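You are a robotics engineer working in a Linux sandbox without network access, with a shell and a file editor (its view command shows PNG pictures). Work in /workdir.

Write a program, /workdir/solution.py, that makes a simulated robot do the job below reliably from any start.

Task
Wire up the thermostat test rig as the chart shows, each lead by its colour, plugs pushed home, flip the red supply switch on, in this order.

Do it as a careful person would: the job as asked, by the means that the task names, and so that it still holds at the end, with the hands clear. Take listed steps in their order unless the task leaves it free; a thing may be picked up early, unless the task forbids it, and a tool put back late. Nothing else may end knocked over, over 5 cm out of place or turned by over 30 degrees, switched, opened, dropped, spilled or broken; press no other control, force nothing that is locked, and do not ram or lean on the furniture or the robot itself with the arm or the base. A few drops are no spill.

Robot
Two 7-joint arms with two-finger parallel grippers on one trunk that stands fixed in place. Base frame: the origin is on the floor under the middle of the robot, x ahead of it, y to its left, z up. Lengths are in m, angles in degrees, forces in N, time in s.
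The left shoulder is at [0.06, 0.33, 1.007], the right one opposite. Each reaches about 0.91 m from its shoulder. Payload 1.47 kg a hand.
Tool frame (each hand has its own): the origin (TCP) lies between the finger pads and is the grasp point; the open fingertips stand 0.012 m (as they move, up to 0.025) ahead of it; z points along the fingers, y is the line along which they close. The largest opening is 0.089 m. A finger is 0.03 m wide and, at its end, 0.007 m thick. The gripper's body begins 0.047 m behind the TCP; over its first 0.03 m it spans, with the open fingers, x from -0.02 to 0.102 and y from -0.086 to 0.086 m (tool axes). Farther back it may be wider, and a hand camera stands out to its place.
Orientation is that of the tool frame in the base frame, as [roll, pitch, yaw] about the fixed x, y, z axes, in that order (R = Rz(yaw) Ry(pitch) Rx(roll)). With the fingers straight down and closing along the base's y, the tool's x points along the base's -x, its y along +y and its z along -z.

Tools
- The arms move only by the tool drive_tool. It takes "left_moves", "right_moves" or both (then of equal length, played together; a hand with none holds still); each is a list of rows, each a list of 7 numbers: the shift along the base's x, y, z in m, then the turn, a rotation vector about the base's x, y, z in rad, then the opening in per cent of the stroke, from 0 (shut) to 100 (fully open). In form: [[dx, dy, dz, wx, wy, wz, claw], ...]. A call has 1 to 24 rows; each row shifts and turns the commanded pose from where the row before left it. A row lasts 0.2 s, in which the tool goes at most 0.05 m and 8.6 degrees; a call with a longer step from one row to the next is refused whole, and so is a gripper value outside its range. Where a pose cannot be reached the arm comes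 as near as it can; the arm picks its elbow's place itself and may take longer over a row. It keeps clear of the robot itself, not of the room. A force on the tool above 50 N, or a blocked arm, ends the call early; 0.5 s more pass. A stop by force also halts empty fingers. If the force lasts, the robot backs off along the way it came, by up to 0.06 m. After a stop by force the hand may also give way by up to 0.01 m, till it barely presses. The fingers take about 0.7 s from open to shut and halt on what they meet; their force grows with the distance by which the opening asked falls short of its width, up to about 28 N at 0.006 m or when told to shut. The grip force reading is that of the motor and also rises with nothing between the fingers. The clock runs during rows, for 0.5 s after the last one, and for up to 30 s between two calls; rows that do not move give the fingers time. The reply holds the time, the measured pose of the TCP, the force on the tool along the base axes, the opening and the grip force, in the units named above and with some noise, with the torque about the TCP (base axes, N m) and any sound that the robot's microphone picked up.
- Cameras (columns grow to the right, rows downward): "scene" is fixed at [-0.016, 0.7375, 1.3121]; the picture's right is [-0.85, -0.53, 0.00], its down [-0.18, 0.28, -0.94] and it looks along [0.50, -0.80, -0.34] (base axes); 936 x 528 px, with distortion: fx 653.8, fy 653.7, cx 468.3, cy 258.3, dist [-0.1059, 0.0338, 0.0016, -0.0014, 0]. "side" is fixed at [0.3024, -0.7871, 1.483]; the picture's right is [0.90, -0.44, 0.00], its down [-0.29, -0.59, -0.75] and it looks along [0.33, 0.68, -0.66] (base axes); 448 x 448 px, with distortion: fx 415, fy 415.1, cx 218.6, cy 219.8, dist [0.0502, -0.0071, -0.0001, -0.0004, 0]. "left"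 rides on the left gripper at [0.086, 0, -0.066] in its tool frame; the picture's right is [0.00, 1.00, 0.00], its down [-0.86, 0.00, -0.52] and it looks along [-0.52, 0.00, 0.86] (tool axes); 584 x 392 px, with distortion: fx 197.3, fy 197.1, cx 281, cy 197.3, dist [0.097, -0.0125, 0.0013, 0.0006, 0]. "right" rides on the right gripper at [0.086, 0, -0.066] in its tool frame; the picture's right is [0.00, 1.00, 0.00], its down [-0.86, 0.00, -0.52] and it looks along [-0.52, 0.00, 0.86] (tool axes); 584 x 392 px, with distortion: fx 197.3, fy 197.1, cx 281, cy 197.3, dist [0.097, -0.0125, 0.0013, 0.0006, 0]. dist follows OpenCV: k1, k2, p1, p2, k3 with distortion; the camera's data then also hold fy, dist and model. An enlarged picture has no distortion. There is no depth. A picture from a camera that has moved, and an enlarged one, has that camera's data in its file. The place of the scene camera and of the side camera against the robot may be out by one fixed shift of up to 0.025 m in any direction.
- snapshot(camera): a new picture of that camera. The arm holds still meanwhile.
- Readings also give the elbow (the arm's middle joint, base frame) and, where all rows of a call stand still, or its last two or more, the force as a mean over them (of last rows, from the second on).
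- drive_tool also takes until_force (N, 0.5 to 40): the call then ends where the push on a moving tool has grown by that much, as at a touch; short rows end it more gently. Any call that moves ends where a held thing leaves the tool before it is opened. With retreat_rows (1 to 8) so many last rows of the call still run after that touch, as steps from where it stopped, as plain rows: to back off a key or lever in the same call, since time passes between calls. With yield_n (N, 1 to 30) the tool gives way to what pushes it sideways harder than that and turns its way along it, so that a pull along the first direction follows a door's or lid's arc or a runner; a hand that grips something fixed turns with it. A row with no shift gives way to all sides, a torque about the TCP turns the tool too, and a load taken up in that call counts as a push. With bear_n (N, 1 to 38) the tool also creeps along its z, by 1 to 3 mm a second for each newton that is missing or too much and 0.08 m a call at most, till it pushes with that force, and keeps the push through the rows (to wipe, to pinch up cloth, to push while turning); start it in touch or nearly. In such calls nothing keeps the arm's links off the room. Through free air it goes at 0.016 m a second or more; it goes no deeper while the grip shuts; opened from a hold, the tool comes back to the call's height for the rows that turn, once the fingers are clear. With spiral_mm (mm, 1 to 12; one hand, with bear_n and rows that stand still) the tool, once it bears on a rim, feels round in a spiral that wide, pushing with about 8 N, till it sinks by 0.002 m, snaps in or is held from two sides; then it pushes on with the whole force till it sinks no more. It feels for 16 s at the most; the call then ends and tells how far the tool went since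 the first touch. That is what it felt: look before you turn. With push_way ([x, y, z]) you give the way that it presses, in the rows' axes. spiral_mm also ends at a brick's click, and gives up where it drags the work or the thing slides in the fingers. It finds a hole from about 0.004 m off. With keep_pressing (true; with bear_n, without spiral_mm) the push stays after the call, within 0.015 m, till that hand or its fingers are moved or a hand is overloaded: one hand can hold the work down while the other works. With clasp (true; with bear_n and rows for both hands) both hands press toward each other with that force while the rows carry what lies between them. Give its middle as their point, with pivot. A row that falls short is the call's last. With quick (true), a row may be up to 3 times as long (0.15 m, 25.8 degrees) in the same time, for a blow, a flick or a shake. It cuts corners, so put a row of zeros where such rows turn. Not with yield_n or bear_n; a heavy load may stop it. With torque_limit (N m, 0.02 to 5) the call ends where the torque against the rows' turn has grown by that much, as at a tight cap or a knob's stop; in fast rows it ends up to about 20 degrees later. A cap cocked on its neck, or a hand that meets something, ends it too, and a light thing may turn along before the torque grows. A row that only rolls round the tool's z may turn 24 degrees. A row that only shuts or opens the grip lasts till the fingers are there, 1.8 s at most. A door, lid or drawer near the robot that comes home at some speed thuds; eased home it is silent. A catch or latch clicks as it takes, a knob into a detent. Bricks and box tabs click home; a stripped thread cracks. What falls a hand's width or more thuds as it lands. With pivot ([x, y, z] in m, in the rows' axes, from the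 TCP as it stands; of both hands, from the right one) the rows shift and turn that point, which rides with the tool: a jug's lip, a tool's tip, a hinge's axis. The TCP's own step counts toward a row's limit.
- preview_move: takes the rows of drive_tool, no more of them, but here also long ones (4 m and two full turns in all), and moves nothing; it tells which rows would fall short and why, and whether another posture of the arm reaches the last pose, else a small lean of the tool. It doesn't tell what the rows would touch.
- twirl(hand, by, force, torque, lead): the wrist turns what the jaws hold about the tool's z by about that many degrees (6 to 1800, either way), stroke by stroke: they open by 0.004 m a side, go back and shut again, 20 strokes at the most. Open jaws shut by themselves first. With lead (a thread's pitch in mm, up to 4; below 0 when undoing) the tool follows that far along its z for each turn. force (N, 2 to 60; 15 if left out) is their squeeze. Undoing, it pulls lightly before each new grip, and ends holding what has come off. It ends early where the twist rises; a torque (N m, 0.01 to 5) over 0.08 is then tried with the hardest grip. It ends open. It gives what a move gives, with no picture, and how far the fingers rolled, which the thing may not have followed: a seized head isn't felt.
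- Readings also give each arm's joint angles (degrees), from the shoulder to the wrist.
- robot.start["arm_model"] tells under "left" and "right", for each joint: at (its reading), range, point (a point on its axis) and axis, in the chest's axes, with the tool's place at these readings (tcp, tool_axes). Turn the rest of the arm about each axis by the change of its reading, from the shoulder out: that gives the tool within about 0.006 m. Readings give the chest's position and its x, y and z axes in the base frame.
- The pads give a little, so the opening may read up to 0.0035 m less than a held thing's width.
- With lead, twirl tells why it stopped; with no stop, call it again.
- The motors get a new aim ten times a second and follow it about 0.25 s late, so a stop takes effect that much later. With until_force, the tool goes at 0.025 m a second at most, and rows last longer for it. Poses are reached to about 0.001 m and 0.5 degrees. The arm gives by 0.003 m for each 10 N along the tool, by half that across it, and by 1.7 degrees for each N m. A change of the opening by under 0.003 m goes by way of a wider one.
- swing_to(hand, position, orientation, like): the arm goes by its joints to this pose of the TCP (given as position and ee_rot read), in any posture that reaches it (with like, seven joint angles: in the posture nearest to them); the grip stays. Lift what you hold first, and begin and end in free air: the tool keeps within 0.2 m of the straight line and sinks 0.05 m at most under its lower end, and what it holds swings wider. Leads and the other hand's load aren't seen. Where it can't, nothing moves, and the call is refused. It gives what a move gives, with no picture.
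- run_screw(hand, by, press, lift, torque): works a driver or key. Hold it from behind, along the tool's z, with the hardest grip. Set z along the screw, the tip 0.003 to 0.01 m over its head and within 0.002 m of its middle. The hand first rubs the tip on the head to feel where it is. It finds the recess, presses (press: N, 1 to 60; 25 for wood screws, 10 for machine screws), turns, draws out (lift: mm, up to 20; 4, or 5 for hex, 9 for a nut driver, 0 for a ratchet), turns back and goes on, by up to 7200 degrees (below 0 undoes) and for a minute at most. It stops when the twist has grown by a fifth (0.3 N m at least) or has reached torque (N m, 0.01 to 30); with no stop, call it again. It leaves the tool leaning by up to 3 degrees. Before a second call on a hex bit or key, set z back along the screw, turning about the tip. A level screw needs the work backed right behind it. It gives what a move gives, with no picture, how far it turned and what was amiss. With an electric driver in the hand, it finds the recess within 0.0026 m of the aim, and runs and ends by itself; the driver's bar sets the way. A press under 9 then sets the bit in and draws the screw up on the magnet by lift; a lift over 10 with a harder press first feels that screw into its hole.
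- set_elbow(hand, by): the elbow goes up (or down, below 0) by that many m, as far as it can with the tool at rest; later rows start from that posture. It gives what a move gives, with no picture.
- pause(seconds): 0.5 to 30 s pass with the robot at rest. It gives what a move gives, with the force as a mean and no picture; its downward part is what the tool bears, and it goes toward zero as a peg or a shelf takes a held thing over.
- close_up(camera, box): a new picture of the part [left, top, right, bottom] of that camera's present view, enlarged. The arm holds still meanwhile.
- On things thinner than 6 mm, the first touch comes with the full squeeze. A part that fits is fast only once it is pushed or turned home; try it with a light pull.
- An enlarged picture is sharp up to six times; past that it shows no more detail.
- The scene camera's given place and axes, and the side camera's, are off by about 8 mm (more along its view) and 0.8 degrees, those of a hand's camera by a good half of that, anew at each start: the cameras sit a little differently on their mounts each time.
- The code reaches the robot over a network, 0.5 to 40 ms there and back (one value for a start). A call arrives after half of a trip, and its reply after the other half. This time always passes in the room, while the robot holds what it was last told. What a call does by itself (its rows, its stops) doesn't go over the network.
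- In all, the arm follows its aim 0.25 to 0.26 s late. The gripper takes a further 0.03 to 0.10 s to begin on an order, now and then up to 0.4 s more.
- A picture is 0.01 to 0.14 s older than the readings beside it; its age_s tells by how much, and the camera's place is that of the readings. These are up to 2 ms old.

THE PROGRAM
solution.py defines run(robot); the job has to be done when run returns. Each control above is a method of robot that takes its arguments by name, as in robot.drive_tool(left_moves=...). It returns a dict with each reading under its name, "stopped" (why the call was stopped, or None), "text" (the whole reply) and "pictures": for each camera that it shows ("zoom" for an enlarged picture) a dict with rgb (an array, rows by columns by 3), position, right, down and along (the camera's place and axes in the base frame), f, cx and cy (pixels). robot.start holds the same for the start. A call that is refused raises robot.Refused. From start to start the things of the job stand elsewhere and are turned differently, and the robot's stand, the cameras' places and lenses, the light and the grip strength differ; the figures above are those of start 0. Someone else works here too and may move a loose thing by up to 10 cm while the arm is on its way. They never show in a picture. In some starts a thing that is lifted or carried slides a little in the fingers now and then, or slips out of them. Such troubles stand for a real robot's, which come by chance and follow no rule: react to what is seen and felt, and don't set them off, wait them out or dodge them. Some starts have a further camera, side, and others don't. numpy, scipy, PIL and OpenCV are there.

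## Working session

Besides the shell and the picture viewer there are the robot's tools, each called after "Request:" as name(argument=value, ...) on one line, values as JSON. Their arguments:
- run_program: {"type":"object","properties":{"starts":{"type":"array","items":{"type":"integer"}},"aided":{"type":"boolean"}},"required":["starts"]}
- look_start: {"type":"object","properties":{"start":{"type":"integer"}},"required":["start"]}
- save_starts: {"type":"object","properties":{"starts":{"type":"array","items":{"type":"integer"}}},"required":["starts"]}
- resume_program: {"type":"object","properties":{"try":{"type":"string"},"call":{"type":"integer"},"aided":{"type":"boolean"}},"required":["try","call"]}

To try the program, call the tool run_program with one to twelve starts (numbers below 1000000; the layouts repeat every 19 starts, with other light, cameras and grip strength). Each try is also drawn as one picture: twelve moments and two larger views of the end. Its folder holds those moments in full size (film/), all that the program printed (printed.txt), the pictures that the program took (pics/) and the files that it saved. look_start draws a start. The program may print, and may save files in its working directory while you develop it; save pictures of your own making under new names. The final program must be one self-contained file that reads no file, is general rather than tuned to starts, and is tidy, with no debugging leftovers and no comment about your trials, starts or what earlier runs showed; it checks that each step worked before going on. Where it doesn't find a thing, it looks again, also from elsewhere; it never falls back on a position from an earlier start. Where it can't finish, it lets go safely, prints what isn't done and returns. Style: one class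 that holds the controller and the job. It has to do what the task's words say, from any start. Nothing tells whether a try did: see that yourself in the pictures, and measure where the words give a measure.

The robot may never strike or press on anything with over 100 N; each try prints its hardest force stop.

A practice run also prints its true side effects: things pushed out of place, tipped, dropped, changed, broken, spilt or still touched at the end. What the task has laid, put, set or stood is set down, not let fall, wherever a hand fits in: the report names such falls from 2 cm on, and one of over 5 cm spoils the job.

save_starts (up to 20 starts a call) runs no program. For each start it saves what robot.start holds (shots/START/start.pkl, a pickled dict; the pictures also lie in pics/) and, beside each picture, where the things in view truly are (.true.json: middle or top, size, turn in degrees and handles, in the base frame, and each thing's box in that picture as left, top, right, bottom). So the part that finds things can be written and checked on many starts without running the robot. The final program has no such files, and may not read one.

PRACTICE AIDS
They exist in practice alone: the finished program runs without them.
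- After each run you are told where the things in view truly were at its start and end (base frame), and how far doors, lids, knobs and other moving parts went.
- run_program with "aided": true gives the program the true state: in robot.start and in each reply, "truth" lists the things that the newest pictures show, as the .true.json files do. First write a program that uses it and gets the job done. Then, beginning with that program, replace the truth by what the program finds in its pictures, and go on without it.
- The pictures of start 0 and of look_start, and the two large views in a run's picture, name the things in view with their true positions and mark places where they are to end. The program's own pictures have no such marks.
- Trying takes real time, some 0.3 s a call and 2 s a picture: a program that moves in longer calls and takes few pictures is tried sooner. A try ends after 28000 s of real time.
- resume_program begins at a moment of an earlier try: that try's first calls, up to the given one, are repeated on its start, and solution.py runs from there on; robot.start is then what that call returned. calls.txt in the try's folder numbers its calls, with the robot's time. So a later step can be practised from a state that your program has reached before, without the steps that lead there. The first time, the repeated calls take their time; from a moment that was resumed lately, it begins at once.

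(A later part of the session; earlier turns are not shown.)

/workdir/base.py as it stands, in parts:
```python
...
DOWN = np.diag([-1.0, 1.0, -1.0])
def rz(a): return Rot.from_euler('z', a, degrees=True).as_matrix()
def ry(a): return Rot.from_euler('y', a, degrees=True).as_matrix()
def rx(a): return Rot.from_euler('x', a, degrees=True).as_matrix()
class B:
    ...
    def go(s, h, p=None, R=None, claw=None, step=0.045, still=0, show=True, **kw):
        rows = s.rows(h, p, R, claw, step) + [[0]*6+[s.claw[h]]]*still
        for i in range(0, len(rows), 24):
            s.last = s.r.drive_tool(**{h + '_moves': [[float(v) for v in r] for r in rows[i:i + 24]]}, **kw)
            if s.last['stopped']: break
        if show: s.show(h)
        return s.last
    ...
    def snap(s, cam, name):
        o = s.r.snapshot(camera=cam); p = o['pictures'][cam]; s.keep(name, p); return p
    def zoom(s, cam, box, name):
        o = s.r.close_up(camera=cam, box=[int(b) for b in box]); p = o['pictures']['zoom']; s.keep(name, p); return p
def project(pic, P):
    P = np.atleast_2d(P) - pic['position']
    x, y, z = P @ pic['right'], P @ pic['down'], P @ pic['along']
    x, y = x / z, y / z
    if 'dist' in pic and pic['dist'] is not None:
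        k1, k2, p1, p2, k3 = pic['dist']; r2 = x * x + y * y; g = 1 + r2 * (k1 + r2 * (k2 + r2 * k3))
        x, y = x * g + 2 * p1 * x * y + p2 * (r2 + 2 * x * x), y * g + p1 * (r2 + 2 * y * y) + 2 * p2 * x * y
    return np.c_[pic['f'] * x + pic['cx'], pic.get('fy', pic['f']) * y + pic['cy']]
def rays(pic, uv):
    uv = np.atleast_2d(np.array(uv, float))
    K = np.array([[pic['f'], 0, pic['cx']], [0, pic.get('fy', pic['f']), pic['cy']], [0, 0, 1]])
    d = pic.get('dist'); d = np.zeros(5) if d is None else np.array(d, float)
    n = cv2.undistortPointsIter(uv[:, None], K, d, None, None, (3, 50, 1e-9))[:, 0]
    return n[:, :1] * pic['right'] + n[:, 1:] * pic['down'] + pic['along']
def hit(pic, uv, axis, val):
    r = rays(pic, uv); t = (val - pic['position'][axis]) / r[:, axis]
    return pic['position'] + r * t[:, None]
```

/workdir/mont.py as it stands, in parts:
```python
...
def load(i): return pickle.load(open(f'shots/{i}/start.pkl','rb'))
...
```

```bash
cd /workdir; ls runs/002_start1 runs/002_start1/*/ ; head -c 5000 runs/002_start1/printed.txt; cat runs/002_start1/calls.txt | head -20
```

```text
runs/002_start1:
calls.txt
film
film.png
front0.pkl
front0.png
front1.pkl
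front1.png
front2.pkl
front2.png
front3.pkl
front3.png
front4.pkl
front4.png
front5.pkl
front5.png
front6.pkl
front6.png
front7.pkl
front7.png
frontz0.pkl
frontz0.png
frontz1.pkl
frontz1.png
frontz2.pkl
frontz2.png
frontz3.pkl
frontz3.png
frontz4.pkl
frontz4.png
frontz5.pkl
frontz5.png
frontz6.pkl
frontz6.png
frontz7.pkl
frontz7.png
pics
plugg.pkl
plugg.png
plugr.pkl
plugr.png
plugs.pkl
plugs.png
plugw.pkl
plugw.png
printed.txt
scene.pkl
scene.png
solution.py
top.pkl
top.png
topz.pkl
topz.png

runs/002_start1/film/:
00_0s.png
01_0s.png
02_6s.png
03_6s.png
04_11s.png
05_11s.png
06_16s.png
07_16s.png
08_17s.png
09_17s.png
10_17s.png
11_17s.png

runs/002_start1/pics/:
000_left.json
000_left.png
000_right.json
000_right.png
000_scene.json
000_scene.png
000_side.json
000_side.png
003_right.json
003_right.png
004_zoom.json
004_zoom.png
007_right.json
007_right.png
008_zoom.json
008_zoom.png
010_right.json
010_right.png
011_zoom.json
011_zoom.png
013_right.json
013_right.png
014_zoom.json
014_zoom.png
016_right.json
016_right.png
017_zoom.json
017_zoom.png
020_right.json
020_right.png
021_zoom.json
021_zoom.png
023_right.json
023_right.png
024_zoom.json
024_zoom.png
026_right.json
026_right.png
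027_zoom.json
027_zoom.png
029_right.json
029_right.png
030_zoom.json
030_zoom.png
033_right.json
033_right.png
034_zoom.json
034_zoom.png
035_zoom.json
035_zoom.png
036_zoom.json
036_zoom.png
037_scene.json
037_scene.png
['stopped', 'text', 'time', 'left_position', 'left_ee_rot', 'left_ft_force', 'left_wrist_torque', 'left_grip_width', 'left_grip_force', 'left_joint angles', 'left_elbow', 'right_position', 'right_ee_rot', 'right_ft_force', 'right_wrist_torque', 'right_grip_width', 'right_grip_force', 'right_joint angles', 'right_elbow', 'chest position', 'chest axes', 'pictures', 'arm_model'] ['Refused', '__class__', '__delattr__', '__dict__', '__dir__', '__doc__', '__eq__', '__firstlineno__', '__format__', '__ge__', '__getattr__', '__getattribute__', '__getstate__', '__gt__', '__hash__', '__init__', '__init_subclass__', '__le__', '__lt__', '__module__', '__ne__', '__new__', '__reduce__', '__reduce_ex__', '__repr__', '__setattr__', '__sizeof__', '__static_attributes__', '__str__', '__subclasshook__', '__weakref__', '_answer', '_n', 'start']
t=1.6 left p=[0.3496, 0.3476, 1.0998] r=[-179.8, 0.0, 179.9] F=[-0.5, 0.0, -0.4] T=[0.04, 0.0, 0.0] w=0.0887 g=0.0 j=[32.6, -40.6, -23.2, 126.3, -14.7, 91.8, -166.0] stop=None
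t=3.3 right p=[0.5215, -0.0988, 0.9991] r=[-179.9, -0.1, -180.0] F=[-0.1, -0.1, 0.5] T=[0.0, 0.04, -0.02] w=0.0887 g=0.0 j=[61.8, 9.9, -38.1, 101.9, 6.4, 70.6, -158.0] stop=None
time: 3.3
left_position: [0.3499, 0.3468, 1.1002]
left_ee_rot: [180.0, 0.0, -180.0]
left_ft_force: [-0.5, -0.8, 1.0]
left_wrist_torque: [0.0, 0.02, 0.02]
left_grip_width: 0.0887
left_grip_force: 0.1
left_joint angles: [32.6, -40.5, -23.0, 126.3, -14.8, 91.8, -165.8]
left_elbow: [-0.0562, 0.4312, 1.2644]
right_position: [0.5215, -0.0988, 0.9991]
right_ee_rot: [-179.9, -0.1, -180.0]
right_ft_force: [-0.1, -0.1, 0.5]
right_wrist_torque: [0.0, 0.04, -0.02]
right_grip_width: 0.0887
right_grip_force: 0.0
right_joint angles: [61.8, 9.9, -38.1, 101.9, 6.4, 70.6, -158.0]
right_elbow: [0.1331, -0.267, 1.287]
right joints allow a turn about the tool's z of: [360.0, -20.0]
chest position: [0.0001, 0.0002, 1.0072]
chest axes: [[1.0, 0.0, 0.0], [0.0, 1.0, 0.0], [0.0, 0.0, 1.0]]
['stopped', 'text', 'time', 'left_position', 'left_ee_rot', 'left_ft_force', 'left_wrist_torque', 'left_grip_width', 'left_grip_force', 'left_joint angles', 'left_elbow', 'right_position', 'right_ee_rot', 'right_ft_force', 'right_wrist_torque', 'right_grip_width', 'right_grip_force', 'right_joint angles', 'right_elbow', "right joints allow a turn about the tool's z of", 'chest position', 'chest axes', 'pictures'] []
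{'position': array([ 0.4355, -0.0997,  1.0643]), 'right': array([ 0.   ,  1.   , -0.001]), 'down': array([8.575e-01, 4.000e-04, 5.144e-01]), 'along': array([ 0.5145, -0.0009, -0.8575]), 'f': 313.7, 'cx': 280.3, 'cy': 210.2, 'age_s': 0.041, 'rgb': (391, 584, 3)}
t=5.5 right p=[0.55, 0.1311, 0.8302] r=[-180.0, 19.9, 179.9] F=[0.0, -0.4, 0.1] T=[-0.01, -0.02, 0.02] w=0.0887 g=0.0 j=[71.8, 43.8, -31.9, 89.8, 10.1, 38.2, -137.0] stop=None
{'position': array([0.4463, 0.13  , 0.8621]), 'right': array([0.0016, 1.    , 0.0011]), 'down': array([ 0.6295, -0.002 ,  0.777 ]), 'along': array([ 7.770e-01, -6.000e-04, -6.295e-01]), 'f': 652.3, 'cx': 292.1, 'cy': 4.7, 'age_s': 0.05, 'rgb': (391, 584, 3)}
t=6.9 right p=[0.5493, 0.0308, 0.8294] r=[179.9, 20.0, 179.9] F=[0.8, 0.1, -0.5] T=[0.03, 0.01, 0.0] w=0.0887 g=0.0 j=[71.2, 32.1, -34.5, 110.3, 8.8, 27.6, -143.8] stop=None
{'position': array([0.4455, 0.0296, 0.8612]), 'right': array([0.0019, 1.    , 0.0028]), 'down': array([ 0.6287, -0.0035,  0.7776]), 'along': array([ 7.776e-01,  4.000e-04, -6.287e-01]), 'f': 652.3, 'cx': 292.1, 'cy': 1.6, 'age_s': 0.048, 'rgb': (391, 584, 3)}
t=8.6 right p=[0.5518, -0.0483, 0.8291] r=[179.9, 19.9, 179.9] F=[-0.1, 0.8, -1.1] T=[0.02, -0.02, -0.01] w=0.0887 g=0.0 j=[68.1, 25.1, -36.6, 121.6, 8.2, 21.5, -150.8] stop=None
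{'position': array([ 0.4482, -0.0493,  0.8612]), 'right': array([0.0018, 1.    , 0.0018]), 'down': array([ 0.6293, -0.0025,  0.7772]), 'along': array([ 7.772e-01, -3.000e-04, -6.293e-01]), 'f': 652.0, 'cx': 295.3, 'cy': 4.8, 'age_s': 0.049, 'rgb': (391, 584, 3)}
t=9.8 right p=[0.5515, -0.0987, 0.8298] r=[179.9, 20.0, 179.8] F=[0.5, 0.2, 0.1] T=[0.01, 0.03, 0.01] w=0.0887 g=0.0 j=[64.3, 20.5, -36.9, 127.9, 6.6, 18.2, -154.8] stop=None
{'position': array([ 0.4478, -0.0998,  0.8617]), 'right': array([0.002 , 1.    , 0.0029]), 'down': array([ 0.6288, -0.0035,  0.7776]), 'along': array([ 7.776e-01,  3.000e-04, -6.288e-01]), 'f': 652.3, 'cx': 292.1, 'cy': 7.8, 'age_s': 0.027, 'rgb': (391, 584, 3)}
t=10.9 right p=[0.5521, -0.1486, 0.8308] r=[179.9, 20.0, 179.9] F=[0.1, -0.7, -0.3] T=[0.01, 0.03, 0.0] w=0.0887 g=0.1 j=[59.3, 16.6, -36.8, 132.7, 5.6, 15.7, -159.8] stop=None
{'position': array([ 0.4483, -0.1498,  0.8625]), 'right': array([0.0021, 1.    , 0.0024]), 'down': array([ 0.6288, -0.0033,  0.7775]), 'along': array([ 7.775e-01, -1.000e-04, -6.288e-01]), 'f': 652.3, 'cx': 292.1, 'cy': 11.0, 'age_s': 0.04, 'rgb': (391, 584, 3)}
t=12.1 right p=[0.5506, -0.2197, 0.8324] r=[179.9, 19.9, 179.8] F=[-0.3, 0.2, -1.1] T=[0.08, -0.01, 0.01] w=0.0887 g=0.1 j=[47.1, 11.4, -32.6, 138.0, 3.3, 13.1, -161 1.6 s drive_tool
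2 3.3 s drive_tool
3 3.4 s snapshot
4 3.4 s close_up
5 5.5 s drive_tool
6 5.5 s snapshot
7 5.6 s close_up
8 6.9 s drive_tool
9 6.9 s snapshot
10 6.9 s close_up
11 8.6 s drive_tool
12 8.6 s snapshot
13 8.7 s close_up
14 9.8 s drive_tool
15 9.8 s snapshot
16 9.8 s close_up
17 10.9 s drive_tool
18 10.9 s snapshot
19 11.0 s close_up
20 12.1 s drive_tool
```

```bash
cd /workdir; cat > m.py <<'E'
import cv2, numpy as np, sys
# usage: m.py out cols scale files...
out,cols,sc=sys.argv[1],int(sys.argv[2]),float(sys.argv[3])
ims=[]
for f in sys.argv[4:]:
    i=cv2.imread(f); i=cv2.resize(i,None,fx=sc,fy=sc,interpolation=cv2.INTER_CUBIC if sc>1 else cv2.INTER_AREA)
    cv2.putText(i,f.split('/')[-1][:-4],(4,14),0,0.45,(0,255,255),1); ims.append(i)
H=max(i.shape[0] for i in ims);W=max(i.shape[1] for i in ims)
rows=(len(ims)+cols-1)//cols
M=np.zeros((rows*H,cols*W,3),np.uint8)
for k,i in enumerate(ims): M[k//cols*H:k//cols*H+i.shape[0],k%cols*W:k%cols*W+i.shape[1]]=i
cv2.imwrite(out,M)
E
d=runs/002_start1; python3 m.py view/a.png 3 1 $d/frontz{0..7}.png $d/topz.png; python3 m.py view/b.png 3 1 $d/plug{s,w,r,g}.png $d/top.png $d/front3.png
```

```text
(no output)
```

View /workdir/view/a.png

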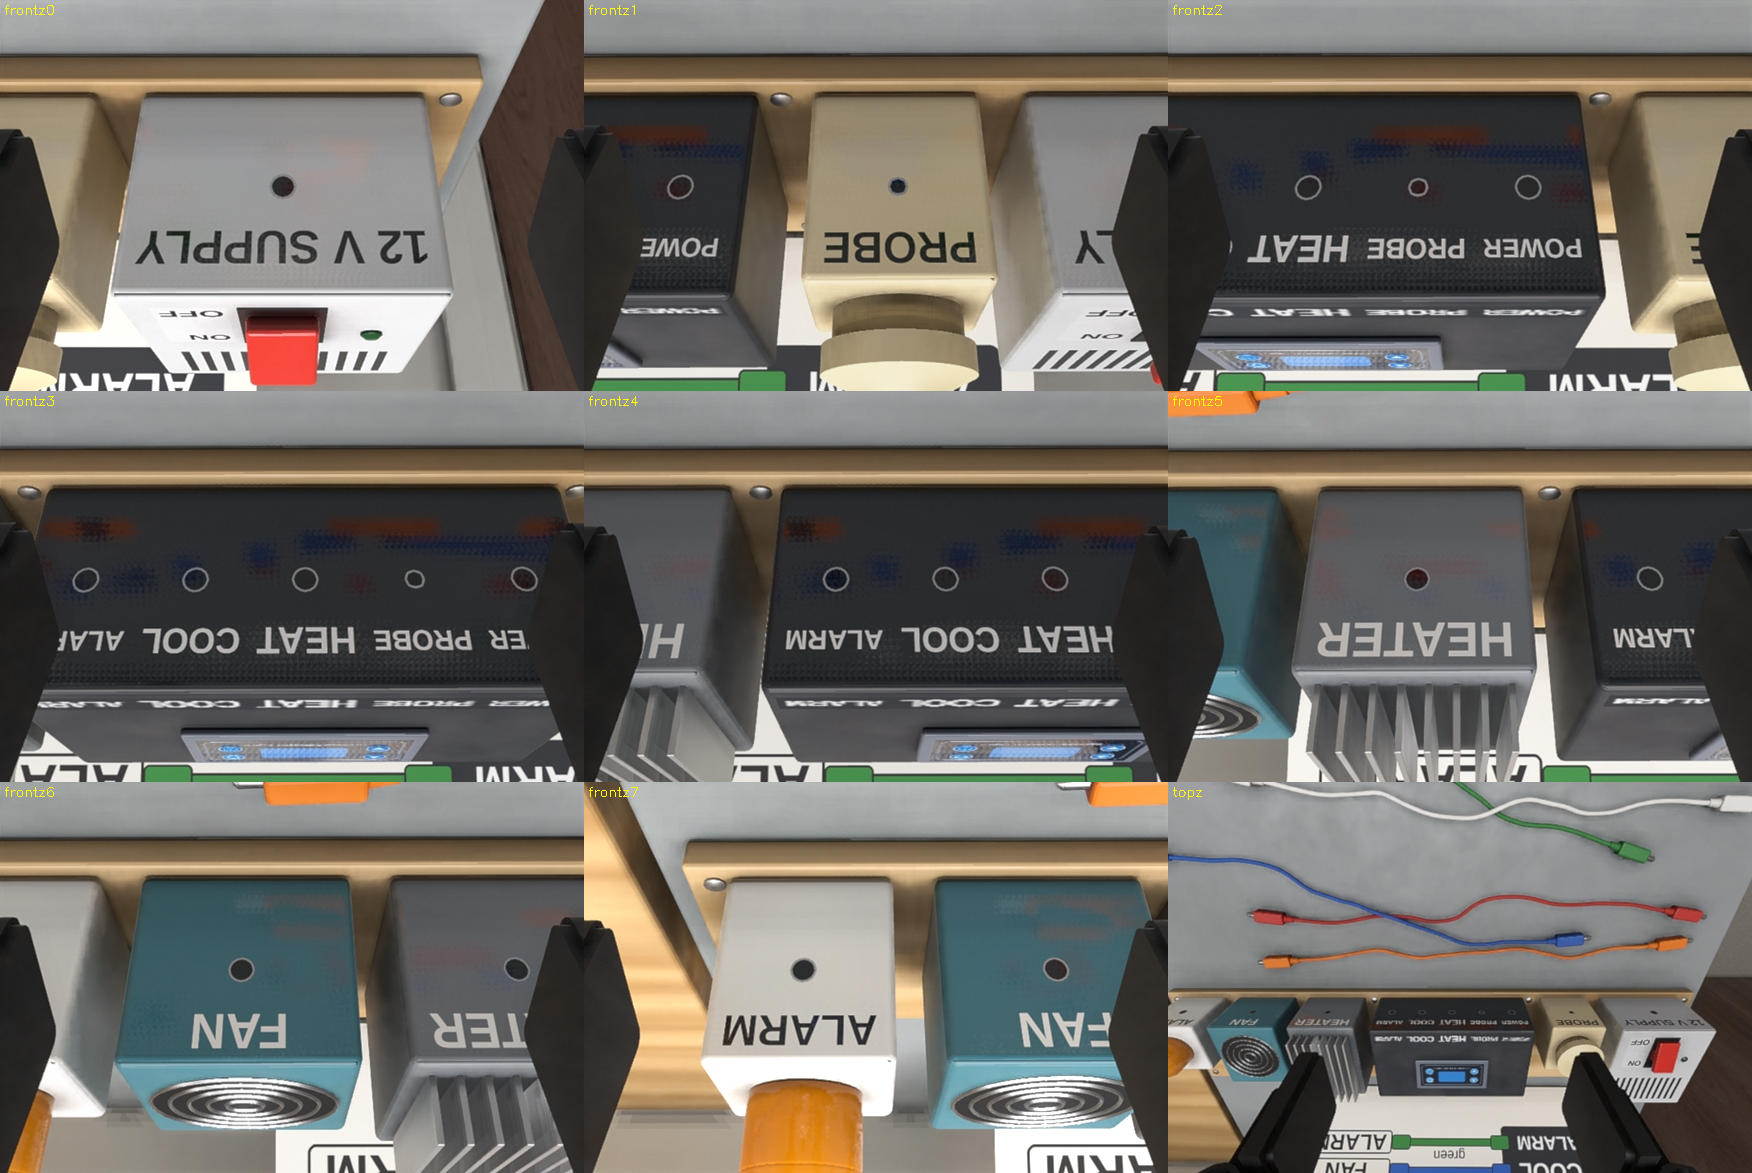

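View /workdir/view/b.png

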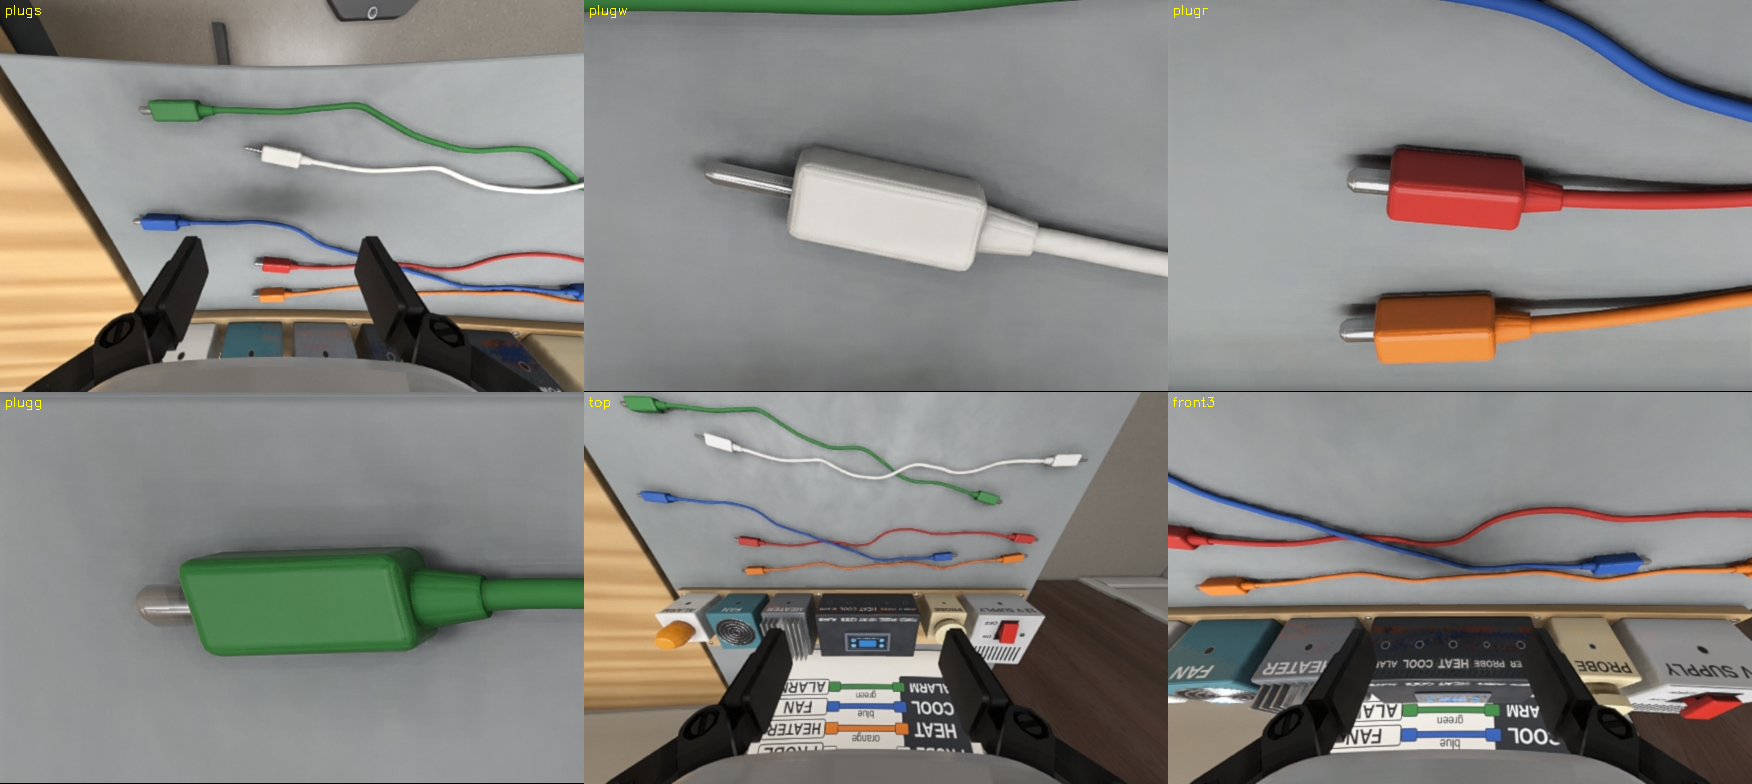

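```bash
cd /workdir; cat > t1.py <<'E'
from base import *
d='runs/002_start1/'
L=lambda n: pickle.load(open(d+n+'.pkl','rb'))
def tri(obs):
    A=np.zeros((3,3));b=np.zeros(3)
    for p,uv in obs:
        r=rays(p,uv)[0]; r/=np.linalg.norm(r); M=np.eye(3)-np.outer(r,r); A+=M; b+=M@p['position']
    return np.linalg.solve(A,b)
print(tri([(L('frontz2'),(140,187)),(L('frontz3'),(305,188)),(L('frontz4'),(471,188))]))
for n,uv in [(0,(283,186)),(1,(314,186)),(2,(360,187)),(2,(250,187)),(3,(305,188)),(3,(195,188)),(3,(86,188)),(5,(249,188)),(6,(241,188)),(7,(219,188))]:
    print(hit(L(f'frontz{n}'),uv,0,0.639))
E
python3 t1.py
cat base.py > solution.py; cat >> solution.py <<'E'
def run(robot):
    b = B(robot)
    X=0.639; Y=0.128
    for h,o,sg in (('right','left',-1),('left','right',1)):
        b.go(o, [0.33, -sg*0.38, 1.1], DOWN)
        views=[(-0.228,0,-20,0,0.09,0.83),(-0.228,0,10,0,0.06,0.85),(-0.228,35,-20,0,0.10,0.84),(-0.228,-20,-20,0,0.10,0.84),(-0.228,55,-10,0,0.11,0.84),(-0.228,0,-20,20,0.10,0.86),(-0.228,10,-20,-20,0.10,0.86),(-0.228,10,-10,0,0.2,0.9),
               (-0.03,10,-15,0,0.14,0.86),(-0.13,10,-15,0,0.14,0.86),(-0.33,10,-15,0,0.14,0.86),(-0.45,10,-15,0,0.14,0.86)]
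        for i,(y,yaw,pit,rol,dist,z) in enumerate(views):
            R=rz(sg*yaw)@ry(pit)@rx(sg*rol)@DOWN
            T=np.array([X,Y+y,0.78])
            p=T-rz(sg*yaw)@[dist,0,0]; p[2]=z
            if rol: p[1]-=0.06*np.tan(np.radians(sg*rol))
            b.go(h,p,R,still=1)
            pic=b.snap(h,f'{h}_w{i}')
            c=project(pic,T)[0]
            b.zoom(h,[c[0]-96,c[1]-64,c[0]+96,c[1]+64],f'{h}_z{i}')
        b.go(h,[0.45,-0.1,1.0],DOWN)
E
```

```text
[ 0.63465385 -0.09609066  0.78047012]
[[0.639      0.12694201 0.77838439]]
[[0.639      0.03628042 0.77840695]]
[[ 0.639      -0.02963733  0.77874699]]
[[ 0.639      -0.06341123  0.77865991]]
[[ 0.639      -0.09595945  0.77850953]]
[[ 0.639      -0.12986186  0.7783817 ]]
[[ 0.639      -0.16347979  0.77825495]]
[[ 0.639      -0.23337879  0.77867006]]
[[ 0.639      -0.31583772  0.77865586]]
[[ 0.639      -0.39307846  0.77853502]]
```

Request:
run_program(starts=[1])

```text
start 1: the program ran to its end; ended at 58 s after 76 calls; force stops 0; side effects: none; picture: runs/003_start1/film.png
truly, at the start (base frame, m): red lead middle [0.529, -0.069, 0.743]; red plug middle [0.531, 0.15, 0.746], turned 104.0 degrees; red plug middle [0.535, -0.287, 0.746], turned 115.0 degrees; white lead middle [0.432, -0.064, 0.744]; white plug middle [0.432, 0.158, 0.746], turned 83.0 degrees; white plug middle [0.41, -0.284, 0.746], turned 78.0 degrees; orange lead middle [0.578, -0.073, 0.743]; orange plug middle [0.564, 0.146, 0.746], turned 129.0 degrees; orange plug middle [0.587, -0.293, 0.746], turned 115.0 degrees; blue lead middle [0.525, -0.179, 0.744]; blue plug middle [0.56, 0.034, 0.746], turned 9.0 degrees; blue plug middle [0.475, -0.391, 0.746], turned 134.0 degrees; green lead middle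 [0.413, -0.136, 0.743]; green plug middle [0.472, 0.076, 0.746], turned 123.0 degrees; green plug middle [0.381, -0.352, 0.746], turned 83.0 degrees; red supply switch middle [0.659, 0.128, 0.825], turned to -12.0 degrees (shut -12.0, open 12.0)
truly, at the end (base frame, m): red lead middle [0.529, -0.069, 0.743]; red plug middle [0.531, 0.15, 0.746], turned 104.0 degrees; red plug middle [0.535, -0.287, 0.746], turned 115.0 degrees; white lead middle [0.432, -0.064, 0.744]; white plug middle [0.432, 0.158, 0.746], turned 83.0 degrees; white plug middle [0.41, -0.284, 0.746], turned 78.0 degrees; orange lead middle [0.578, -0.073, 0.743]; orange plug middle [0.564, 0.146, 0.746], turned 129.0 degrees; orange plug middle [0.587, -0.293, 0.746], turned 115.0 degrees; blue lead middle [0.525, -0.179, 0.744]; blue plug middle [0.56, 0.034, 0.746], turned 9.0 degrees; blue plug middle [0.475, -0.391, 0.746], turned 134.0 degrees; green lead middle [0.413, -0.136, 0.743]; green plug middle [0.472, 0.076, 0.746], turned 123.0 degrees; green plug middle [0.381, -0.352, 0.746], turned 83.0 degrees; red supply switch middle [0.659, 0.128, 0.825], turned to -12.0 degrees (shut -12.0, open 12.0)
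truly, parts that move: red supply switch turns from -12 (shut) to 12 (open) degrees: -12 at the start, -12 to -12 on the way, -12 at the end
49.8] stop=None
t=30.0 right p=[0.3299, -0.381, 1.1004] r=[179.8, 0.0, -180.0] F=[0.2, 0.5, -0.2] T=[-0.06, 0.05, 0.0] w=0.0887 g=0.1 j=[33.3, -46.2, -26.4, 127.7, -18.5, 95.0, -167.4] stop=None
t=34.2 left p=[0.5486, -0.1005, 0.8292] r=[180.0, 20.2, -180.0] F=[0.2, -0.1, 0.1] T=[0.0, -0.07, 0.01] w=0.0887 g=0.1 j=[56.8, 35.7, -14.5, 97.2, -10.6, 34.2, -125.9] stop=None
t=36.6 left p=[0.5782, -0.1001, 0.8507] r=[180.0, -9.6, 179.9] F=[-0.5, 0.4, 0.3] T=[0.0, 0.01, -0.03] w=0.0887 g=0.2 j=[37.9, 59.7, -0.8, 43.9, 6.6, 84.1, -143.7] stop=None
t=38.7 left p=[0.5574, -0.1594, 0.8398] r=[-179.9, 20.0, -144.9] F=[0.0, -0.7, 0.3] T=[0.02, 0.01, -0.03] w=0.0887 g=0.1 j=[61.3, 54.9, -19.7, 60.6, -4.3, 64.3, -93.1] stop=None
t=40.9 left p=[0.5444, -0.0661, 0.8397] r=[180.0, 20.1, 160.1] F=[0.6, 0.0, 0.0] T=[-0.02, -0.03, 0.0] w=0.0887 g=0.0 j=[46.5, 27.7, -6.6, 108.7, -9.7, 25.3, -150.6] stop=None
t=43.8 left p=[0.5715, -0.1764, 0.8389] r=[-179.4, 10.7, -132.8] F=[-0.4, -0.1, 0.4] T=[0.02, 0.0, 0.03] w=0.0887 g=0.0 j=[51.4, 72.6, -14.7, 24.7, 3.3, 83.4, -86.4] stop=None
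t=46.0 left p=[0.5327, -0.1078, 0.8597] r=[159.4, 18.1, 171.9] F=[0.2, -0.1, 0.6] T=[0.0, 0.05, -0.03] w=0.0887 g=0.0 j=[61.8, 42.6, -15.0, 78.3, -19.3, 62.9, -124.9] stop=None
t=48.0 left p=[0.5353, -0.0806, 0.8599] r=[-160.7, 23.4, -177.4] F=[0.6, -0.9, 0.6] T=[0.03, -0.02, -0.02] w=0.0887 g=0.0 j=[41.3, 23.4, -0.7, 117.9, -4.5, 8.7, -136.5] stop=None
t=49.5 left p=[0.4358, -0.1208, 0.8999] r=[-179.3, 10.9, -177.7] F=[0.4, 0.8, -0.5] T=[-0.01, -0.05, 0.01] w=0.0887 g=0.0 j=[58.4, 21.2, -6.3, 102.8, -8.1, 49.5, -120.1] stop=None
t=51.3 left p=[0.4972, 0.0898, 0.8583] r=[-179.9, 15.6, -177.9] F=[0.5, -0.2, 0.4] T=[0.0, -0.03, -0.04] w=0.0887 g=0.0 j=[43.6, 7.3, -13.0, 132.4, -14.3, 28.0, -135.2] stop=None
t=52.7 left p=[0.497, -0.0111, 0.8572] r=[-179.9, 15.6, -177.9] F=[-0.1, 0.4, -0.1] T=[0.01, 0.0, -0.01] w=0.0887 g=0.0 j=[52.3, 17.3, -12.3, 118.4, -12.5, 33.8, -127.3] stop=None
t=54.6 left p=[0.4973, -0.2105, 0.8605] r=[179.8, 15.9, -178.1] F=[0.8, -0.4, -0.4] T=[0.0, 0.04, -0.01] w=0.0887 g=0.0 j=[59.9, 44.8, -7.8, 73.1, -9.7, 54.0, -118.1] stop=None
t=55.7 left p=[0.4967, -0.2848, 0.8606] r=[-180.0, 15.9, -178.0] F=[-0.4, -0.3, 0.8] T=[0.01, 0.03, 0.01] w=0.0887 g=0.1 j=[60.6, 72.0, -8.4, 24.4, -6.0, 75.9, -118.4] stop=None
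t=58.1 left p=[0.446, -0.0376, 1.0002] r=[-177.6, 1.3, 172.3] F=[-0.4, 1.1, 0.6] T=[-0.04, 0.02, 0.0] w=0.0887 g=0.1 j=[51.4, 9.2, -8.9, 100.9, 2.9, 67.6, -146.2] stop=None
```

```bash
cd /workdir; cat > cal.py <<'E'
from base import *
from scipy.optimize import least_squares, minimize
from scipy.ndimage import map_coordinates
import sys
d=sys.argv[1]
L=lambda n: pickle.load(open(d+'/'+n+'.pkl','rb'))
YS=np.array([0.127,0.0363,-0.0296,-0.0634,-0.096,-0.1298,-0.1635,-0.2334,-0.3158,-0.393])
RAD=np.array([3.3,2.3,3.3,2.3,3.3,3.3,3.3,3.3,3.3,3.3])*1e-3
def rectify(pic,c,half=0.012,res=0.0002):
    g=np.arange(-half,half+1e-9,res); Y,Z=np.meshgrid(g,g)
    P=np.c_[np.full(Y.size,c[0]),c[1]+Y.ravel(),c[2]+Z.ravel()]
    uv=project(pic,P).astype(np.float32).reshape(*Y.shape,2)
    gray=pic['rgb'].astype(np.float32).mean(2)
    return cv2.remap(gray,uv[...,0],uv[...,1],cv2.INTER_CUBIC,borderValue=np.nan),g
def find(pic,c,r,half=0.014):
    res=0.0002
    im,g=rectify(pic,c,half,res)
    im=np.nan_to_num(im,nan=0)
    im=np.log(np.maximum(im,0)+15)
    n=len(g); sc=[]
    for a in np.arange(0,360,22.5):
        v=np.array([np.cos(np.radians(a)),np.sin(np.radians(a))])
        def sh(rr):
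            M=np.float32([[1,0,v[0]*rr/res],[0,1,v[1]*rr/res]])
            return cv2.warpAffine(im,M,(n,n),flags=cv2.INTER_LINEAR|cv2.WARP_INVERSE_MAP,borderMode=cv2.BORDER_REPLICATE)
        sc.append(sh(r+0.0003)-sh(r-0.0007))
    sc=np.sort(np.array(sc),0)[:10].mean(0)
    j,i=np.unravel_index(np.argmax(sc),sc.shape)
    cen=np.array([g[i],g[j]])
    A=np.radians(np.arange(0,360,10)); rr=np.arange(r-0.0012,r+0.0009,0.00005)
    for it in range(3):
        y=cen[0]+np.cos(A)[:,None]*rr; z=cen[1]+np.sin(A)[:,None]*rr
        pr=map_coordinates(im,[(z-g[0])/res,(y-g[0])/res],order=3,mode='nearest')
        gr=np.maximum(np.gradient(np.exp(pr),axis=1),0)**2
        e=(gr*rr).sum(1)/(gr.sum(1)+1e-9)
        s=np.linalg.lstsq(np.c_[np.cos(A),np.sin(A),np.ones(len(A))],e,rcond=None)[0]
        cen=cen+s[:2]
    return np.array([c[0],c[1]+cen[0],c[2]+cen[1]]),sc[j,i],s[2],im
def corr(pic,x):
    q=dict(pic); A=np.c_[pic['right'],pic['down'],pic['along']]
    q['position']=pic['position']+A@x[:3]; A=A@Rot.from_rotvec(x[3:6]).as_matrix()
    q['right'],q['down'],q['along']=A.T; return q
for h in ('right','left'):
    obs=[]; tiles=[]
    for i in range(12):
        pic=L(f'{h}_z{i}')
        for k,y in enumerate(YS):
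            c=np.array([0.635,y,0.78]); uv=project(pic,c)[0]
            if not(30<uv[0]<554 and 30<uv[1]<360): continue
            P,s,r,im=find(pic,c,RAD[k]-0.0003)
            if s>0.25: obs.append((i,pic,k,project(pic,P)[0],r))
    def res(x):
        S=x[6:].reshape(-1,3)
        return np.concatenate([project(corr(p,x),S[k])[0]-uv for i,p,k,uv,r in obs]+[(S[:,0]-S[4,0])*3e3])
    x0=np.r_[np.zeros(6),np.c_[np.full(10,0.635),YS,np.full(10,0.78)].ravel()]
    o=least_squares(res,x0,loss='soft_l1',f_scale=0.5,x_scale=1e-3)
    print(h,'cam',np.round(o.x[:3]*1e3,2),np.round(np.degrees(o.x[3:6]),2)); print(np.round(o.x[6:].reshape(-1,3)*1e3,2))
    e=res(o.x)[:-10].reshape(-1,2)
    for i in range(12): print(i,[(ob[2],np.round(ee,1).tolist(),round(ob[4]*1e3,2)) for ob,ee in zip(obs,e) if ob[0]==i])
    np.save(f'{d}/cal_{h}.npy',o.x)
E
python3 cal.py runs/003_start1 | sed 's/np.float64//g'
```

```text
right cam [-0.39  0.07 -7.04] [-0.18  0.11 -0.03]
[[ 629.73  126.9   785.73]
 [ 629.72   35.82  785.44]
 [ 629.75  -30.15  785.39]
 [ 629.8   -63.16  785.37]
 [ 629.73  -96.2   785.35]
 [ 629.72 -129.22  785.35]
 [ 629.73 -162.27  785.33]
 [ 629.69 -233.15  785.5 ]
 [ 629.73 -316.19  785.51]
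 [ 629.73 -393.31  785.49]]
0 [(2, [-0.0, 0.1], (3.2)), (3, [0.1, 0.3], (2.22)), (4, [0.0, 0.2], (3.21)), (5, [-0.0, 0.3], (3.2)), (6, [-0.1, 0.4], (3.21))]
1 [(3, [-13.8, -44.2], (1.76)), (4, [-0.6, 0.5], (3.27)), (5, [-0.4, 0.5], (3.28)), (6, [-0.4, 0.6], (3.28))]
2 [(2, [0.6, -0.0], (3.24)), (3, [0.6, -0.0], (2.21)), (4, [0.4, -0.2], (3.18)), (5, [0.3, -0.2], (3.16)), (6, [0.2, -0.3], (3.12))]
3 [(2, [-0.0, -0.7], (3.13)), (3, [0.2, -0.5], (2.17)), (4, [0.2, -0.5], (3.19)), (5, [0.3, -0.4], (3.2)), (6, [0.3, -0.3], (3.22))]
4 [(2, [-0.4, 0.4], (3.26)), (3, [-0.2, 0.4], (2.2)), (4, [-0.4, 0.1], (3.18)), (5, [-0.4, 0.1], (3.1)), (6, [-0.3, -0.1], (3.01))]
5 [(3, [0.0, 0.1], (2.2)), (4, [-0.0, -0.1], (3.17)), (5, [-0.1, -0.1], (3.17)), (6, [-0.1, -0.1], (3.15))]
6 [(2, [-0.0, -0.4], (3.15)), (3, [0.1, -0.2], (2.18)), (4, [0.1, -0.3], (3.18)), (5, [0.3, -0.2], (3.18)), (6, [0.4, -0.2], (3.2))]
7 [(2, [-0.2, 0.0], (3.05)), (3, [-0.1, 0.2], (2.09)), (4, [-0.2, 0.1], (3.05)), (5, [-0.1, 0.1], (3.05)), (6, [-0.2, 0.1], (3.05))]
8 [(0, [-0.0, 0.0], (3.22)), (1, [0.0, -0.4], (2.25))]
9 [(1, [-0.0, 0.5], (2.19)), (2, [0.2, 0.3], (3.16)), (3, [0.3, 0.4], (2.14)), (4, [0.3, 0.2], (3.13))]
10 [(5, [-0.0, -0.1], (3.16)), (6, [-0.0, -0.1], (3.17)), (7, [0.4, 0.2], (3.16))]
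11 [(7, [-0.4, -0.1], (3.17)), (8, [-0.0, 0.0], (3.16)), (9, [-0.0, 0.0], (3.32))]
left cam [ 2.53 -5.33  0.87] [-0.48 -0.01  0.17]
[[ 628.49  128.04  786.56]
 [ 628.45   37.05  786.57]
 [ 628.46  -28.95  786.42]
 [ 628.49  -61.92  786.43]
 [ 628.49  -94.9   786.47]
 [ 628.52 -127.93  786.51]
 [ 628.54 -160.94  786.51]
 [ 628.47 -232.01  786.53]
 [ 628.49 -314.87  785.92]
 [ 628.49 -385.31  758.18]]
0 [(2, [0.5, -0.2], (3.27)), (3, [0.5, -0.1], (2.27)), (4, [0.4, -0.1], (3.28)), (5, [0.2, -0.0], (3.28)), (6, [0.1, -0.0], (3.27))]
1 [(3, [-0.6, -0.2], (2.25)), (4, [-0.6, -0.3], (3.27)), (5, [-0.7, -0.2], (3.27)), (6, [-0.8, -0.3], (3.25))]
2 [(2, [-0.3, -0.0], (3.15)), (3, [-0.3, 0.1], (2.17)), (4, [-0.3, 0.1], (3.23)), (5, [-0.4, 0.2], (3.25)), (6, [-0.5, 0.3], (3.28))]
3 [(2, [0.1, 0.5], (3.31)), (3, [0.2, 0.5], (2.27)), (4, [0.2, 0.5], (3.29)), (5, [0.2, 0.6], (3.26)), (6, [0.3, 0.5], (3.23))]
4 [(1, [-0.0, -0.4], (2.24)), (2, [0.0, -0.8], (3.1)), (3, [0.1, -0.7], (2.1)), (4, [0.3, -0.6], (3.19)), (5, [0.2, -0.6], (3.23)), (6, [0.3, -0.5], (3.26))]
5 [(2, [-0.3, -0.5], (3.22)), (3, [-0.2, -0.4], (2.21)), (4, [-0.2, -0.4], (3.24)), (5, [-0.2, -0.3], (3.25)), (6, [-0.1, -0.3], (3.26))]
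6 [(2, [0.2, 0.7], (3.28)), (3, [0.2, 0.7], (2.24)), (4, [0.2, 0.7], (3.25)), (5, [0.1, 0.7], (3.23)), (6, [0.1, 0.6], (3.21))]
7 [(2, [-0.1, -0.0], (3.09)), (3, [-0.0, 0.0], (2.07)), (4, [0.0, -0.0], (3.07)), (5, [-0.0, -0.0], (3.07)), (6, [0.0, 0.0], (3.09)), (7, [-0.0, -0.2], (3.1))]
8 [(0, [0.0, 0.0], (3.25)), (1, [0.2, -0.1], (2.22))]
9 [(1, [-0.1, 0.9], (2.22)), (2, [-0.3, 0.3], (3.21)), (3, [-0.2, 0.4], (2.2)), (4, [-0.1, 0.4], (3.21))]
10 [(5, [0.5, -0.1], (3.2)), (6, [0.5, -0.1], (3.18)), (7, [0.4, -0.4], (3.19))]
11 [(7, [-0.3, 1.5], (3.2)), (8, [0.0, 0.0], (3.21))]
```

```bash
cd /workdir; cat >> base.py <<'E'
def corr(pic,x):
    q=dict(pic); A=np.c_[pic['right'],pic['down'],pic['along']]
    q['position']=pic['position']+A@x[:3]; A=A@Rot.from_rotvec(x[3:6]).as_matrix()
    q['right'],q['down'],q['along']=A.T; return q
E
cat > t1.py <<'E'
from base import *
d='runs/002_start1/'
L=lambda n: pickle.load(open(d+n+'.pkl','rb'))
x=np.load('runs/003_start1/cal_right.npy')
p=corr(L('topz'),x)
print(hit(p,[(537,134),(497,129),(80,132),(122,137)],2,0.746))
p=corr(L('plugr'),x); print(hit(p,[(180,180),(221,182),(353,190),(393,197)],2,0.746)); print(hit(p,[(221,219),(224,170),(352,229),(355,180)],2,0.752))
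p=corr(L('plugw'),x); print(hit(p,[(121,174),(210,189),(398,222),(450,239)],2,0.746))
E
python3 t1.py
cat base.py > solution.py; cat >> solution.py <<'E'
def run(robot):
    b = B(robot)
    b.go('right', [0.33, -0.38, 1.1], DOWN)
    sc=robot.start['pictures']['scene']
    P=np.array([0.45,0.15,1.0])
    c=project(sc,P+[0,0,0.05])[0]
    box=[c[0]-130,c[1]-100,c[0]+130,c[1]+90]
    v=sc['position']-P-[0,0,0.04]; v/=np.linalg.norm(v)
    z=np.array([0,0,-1.0]); z-=v*(z@v); z/=np.linalg.norm(z)
    R=np.c_[-v,np.cross(z,-v),z]
    for cl in (100,30,13,0):
        b.go('left',P,R,cl,still=4); b.zoom('scene',box,f'gf{cl}')
    R=np.c_[np.cross(v,z),v,z]
    for cl in (13,):
        b.go('left',P,R,cl,still=4); b.zoom('scene',box,f'gs{cl}')
    b.go('left',[0.5,0.15,0.9],rz(86)@ry(-20)@DOWN,30)
    b.snap('left','pre')
E
```

```text
[[ 0.53375601  0.17069763  0.746     ]
 [ 0.52849433  0.12662548  0.746     ]
 [ 0.53228848 -0.31008459  0.746     ]
 [ 0.53760353 -0.2673977   0.746     ]]
[[ 0.53218859 -0.3119713   0.746     ]
 [ 0.53283504 -0.30287958  0.746     ]
 [ 0.53544728 -0.27340417  0.746     ]
 [ 0.5377749  -0.26433141  0.746     ]]
[[ 0.53771851 -0.30263774  0.752     ]
 [ 0.52200261 -0.30124407  0.752     ]
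 [ 0.54105469 -0.27371688  0.752     ]
 [ 0.52508711 -0.27343104  0.752     ]]
[[ 0.40517403 -0.31070301  0.746     ]
 [ 0.40754392 -0.29706763  0.746     ]
 [ 0.41289861 -0.26750055  0.746     ]
 [ 0.41573938 -0.25902189  0.746     ]]
```

Request:
run_program(starts=[1])

```text
start 1: the program ran to its end; ended at 18 s after 13 calls; force stops 0; side effects: none; picture: runs/004_start1/film.png
truly, at the start (base frame, m): red lead middle [0.529, -0.069, 0.743]; red plug middle [0.531, 0.15, 0.746], turned 104.0 degrees; red plug middle [0.535, -0.287, 0.746], turned 115.0 degrees; white lead middle [0.432, -0.064, 0.744]; white plug middle [0.432, 0.158, 0.746], turned 83.0 degrees; white plug middle [0.41, -0.284, 0.746], turned 78.0 degrees; orange lead middle [0.578, -0.073, 0.743]; orange plug middle [0.564, 0.146, 0.746], turned 129.0 degrees; orange plug middle [0.587, -0.293, 0.746], turned 115.0 degrees; blue lead middle [0.525, -0.179, 0.744]; blue plug middle [0.56, 0.034, 0.746], turned 9.0 degrees; blue plug middle [0.475, -0.391, 0.746], turned 134.0 degrees; green lead middle [0.413, -0.136, 0.743]; green plug middle [0.472, 0.076, 0.746], turned 123.0 degrees; green plug middle [0.381, -0.352, 0.746], turned 83.0 degrees; red supply switch middle [0.659, 0.128, 0.825], turned to -12.0 degrees (shut -12.0, open 12.0)
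truly, at the end (base frame, m): red lead middle [0.529, -0.069, 0.743]; red plug middle [0.531, 0.15, 0.746], turned 104.0 degrees; red plug middle [0.535, -0.287, 0.746], turned 115.0 degrees; white lead middle [0.432, -0.064, 0.744]; white plug middle [0.432, 0.158, 0.746], turned 83.0 degrees; white plug middle [0.41, -0.284, 0.746], turned 78.0 degrees; orange lead middle [0.578, -0.073, 0.743]; orange plug middle [0.564, 0.146, 0.746], turned 129.0 degrees; orange plug middle [0.587, -0.293, 0.746], turned 115.0 degrees; blue lead middle [0.525, -0.179, 0.744]; blue plug middle [0.56, 0.034, 0.746], turned 9.0 degrees; blue plug middle [0.475, -0.391, 0.746], turned 134.0 degrees; green lead middle [0.413, -0.136, 0.743]; green plug middle [0.472, 0.076, 0.746], turned 123.0 degrees; green plug middle [0.381, -0.352, 0.746], turned 83.0 degrees; red supply switch middle [0.659, 0.128, 0.825], turned to -12.0 degrees (shut -12.0, open 12.0)
truly, parts that move: red supply switch turns from -12 (shut) to 12 (open) degrees: -12 at the start, -12 to -12 on the way, -12 at the end
t=1.6 right p=[0.3295, -0.383, 1.0998] r=[179.8, 0.0, 180.0] F=[-0.7, 0.4, 0.2] T=[0.01, -0.02, -0.01] w=0.0887 g=0.0 j=[51.5, -54.2, -34.1, 126.6, -27.5, 100.9, -155.8] stop=None
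t=5.9 left p=[0.4506, 0.1498, 1.0003] r=[179.9, 20.0, -64.4] F=[-0.5, -0.8, 1.0] T=[0.02, 0.02, 0.02] w=0.0887 g=0.2 j=[28.6, 4.8, 2.4, 104.5, -11.0, 87.7, -31.3] stop=None
t=7.9 left p=[0.4506, 0.1498, 1.0004] r=[179.9, 20.0, -64.4] F=[-0.7, 0.8, -0.7] T=[-0.03, -0.01, 0.01] w=0.027 g=0.0 j=[28.6, 4.7, 2.4, 104.5, -11.0, 87.7, -31.3] stop=None
t=9.7 left p=[0.4506, 0.1498, 1.0004] r=[179.9, 20.0, -64.4] F=[-0.3, -1.1, 0.1] T=[0.03, 0.05, 0.02] w=0.0115 g=0.1 j=[28.6, 4.7, 2.4, 104.5, -11.0, 87.7, -31.3] stop=None
t=11.5 left p=[0.4506, 0.1498, 1.0004] r=[179.9, 20.0, -64.4] F=[0.5, 0.0, 0.0] T=[-0.01, 0.0, 0.02] w=0.0 g=19.2 j=[28.6, 4.7, 2.4, 104.5, -11.0, 87.7, -31.3] stop=None
t=15.2 left p=[0.4501, 0.1498, 1.0007] r=[160.3, -0.2, -154.2] F=[0.5, -0.8, -0.1] T=[-0.02, -0.01, 0.01] w=0.0121 g=0.0 j=[25.0, 4.5, 5.9, 104.7, -10.9, 87.5, -121.1] stop=None
t=17.6 left p=[0.5003, 0.1501, 0.8996] r=[-179.9, 19.8, -93.7] F=[-0.4, 0.6, 0.0] T=[0.01, -0.01, 0.02] w=0.0268 g=0.0 j=[27.5, 11.6, 2.6, 113.9, -20.2, 64.9, -53.3] stop=None
```

```bash
cd /workdir; d=runs/004_start1; python3 m.py view/a.png 3 0.7 $d/gf{100,30,13,0}.png $d/gs13.png $d/pre.png; cat $d/pics/003_zoom.json
```

```text
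cat: runs/004_start1/pics/003_zoom.json: No such file or directory
```

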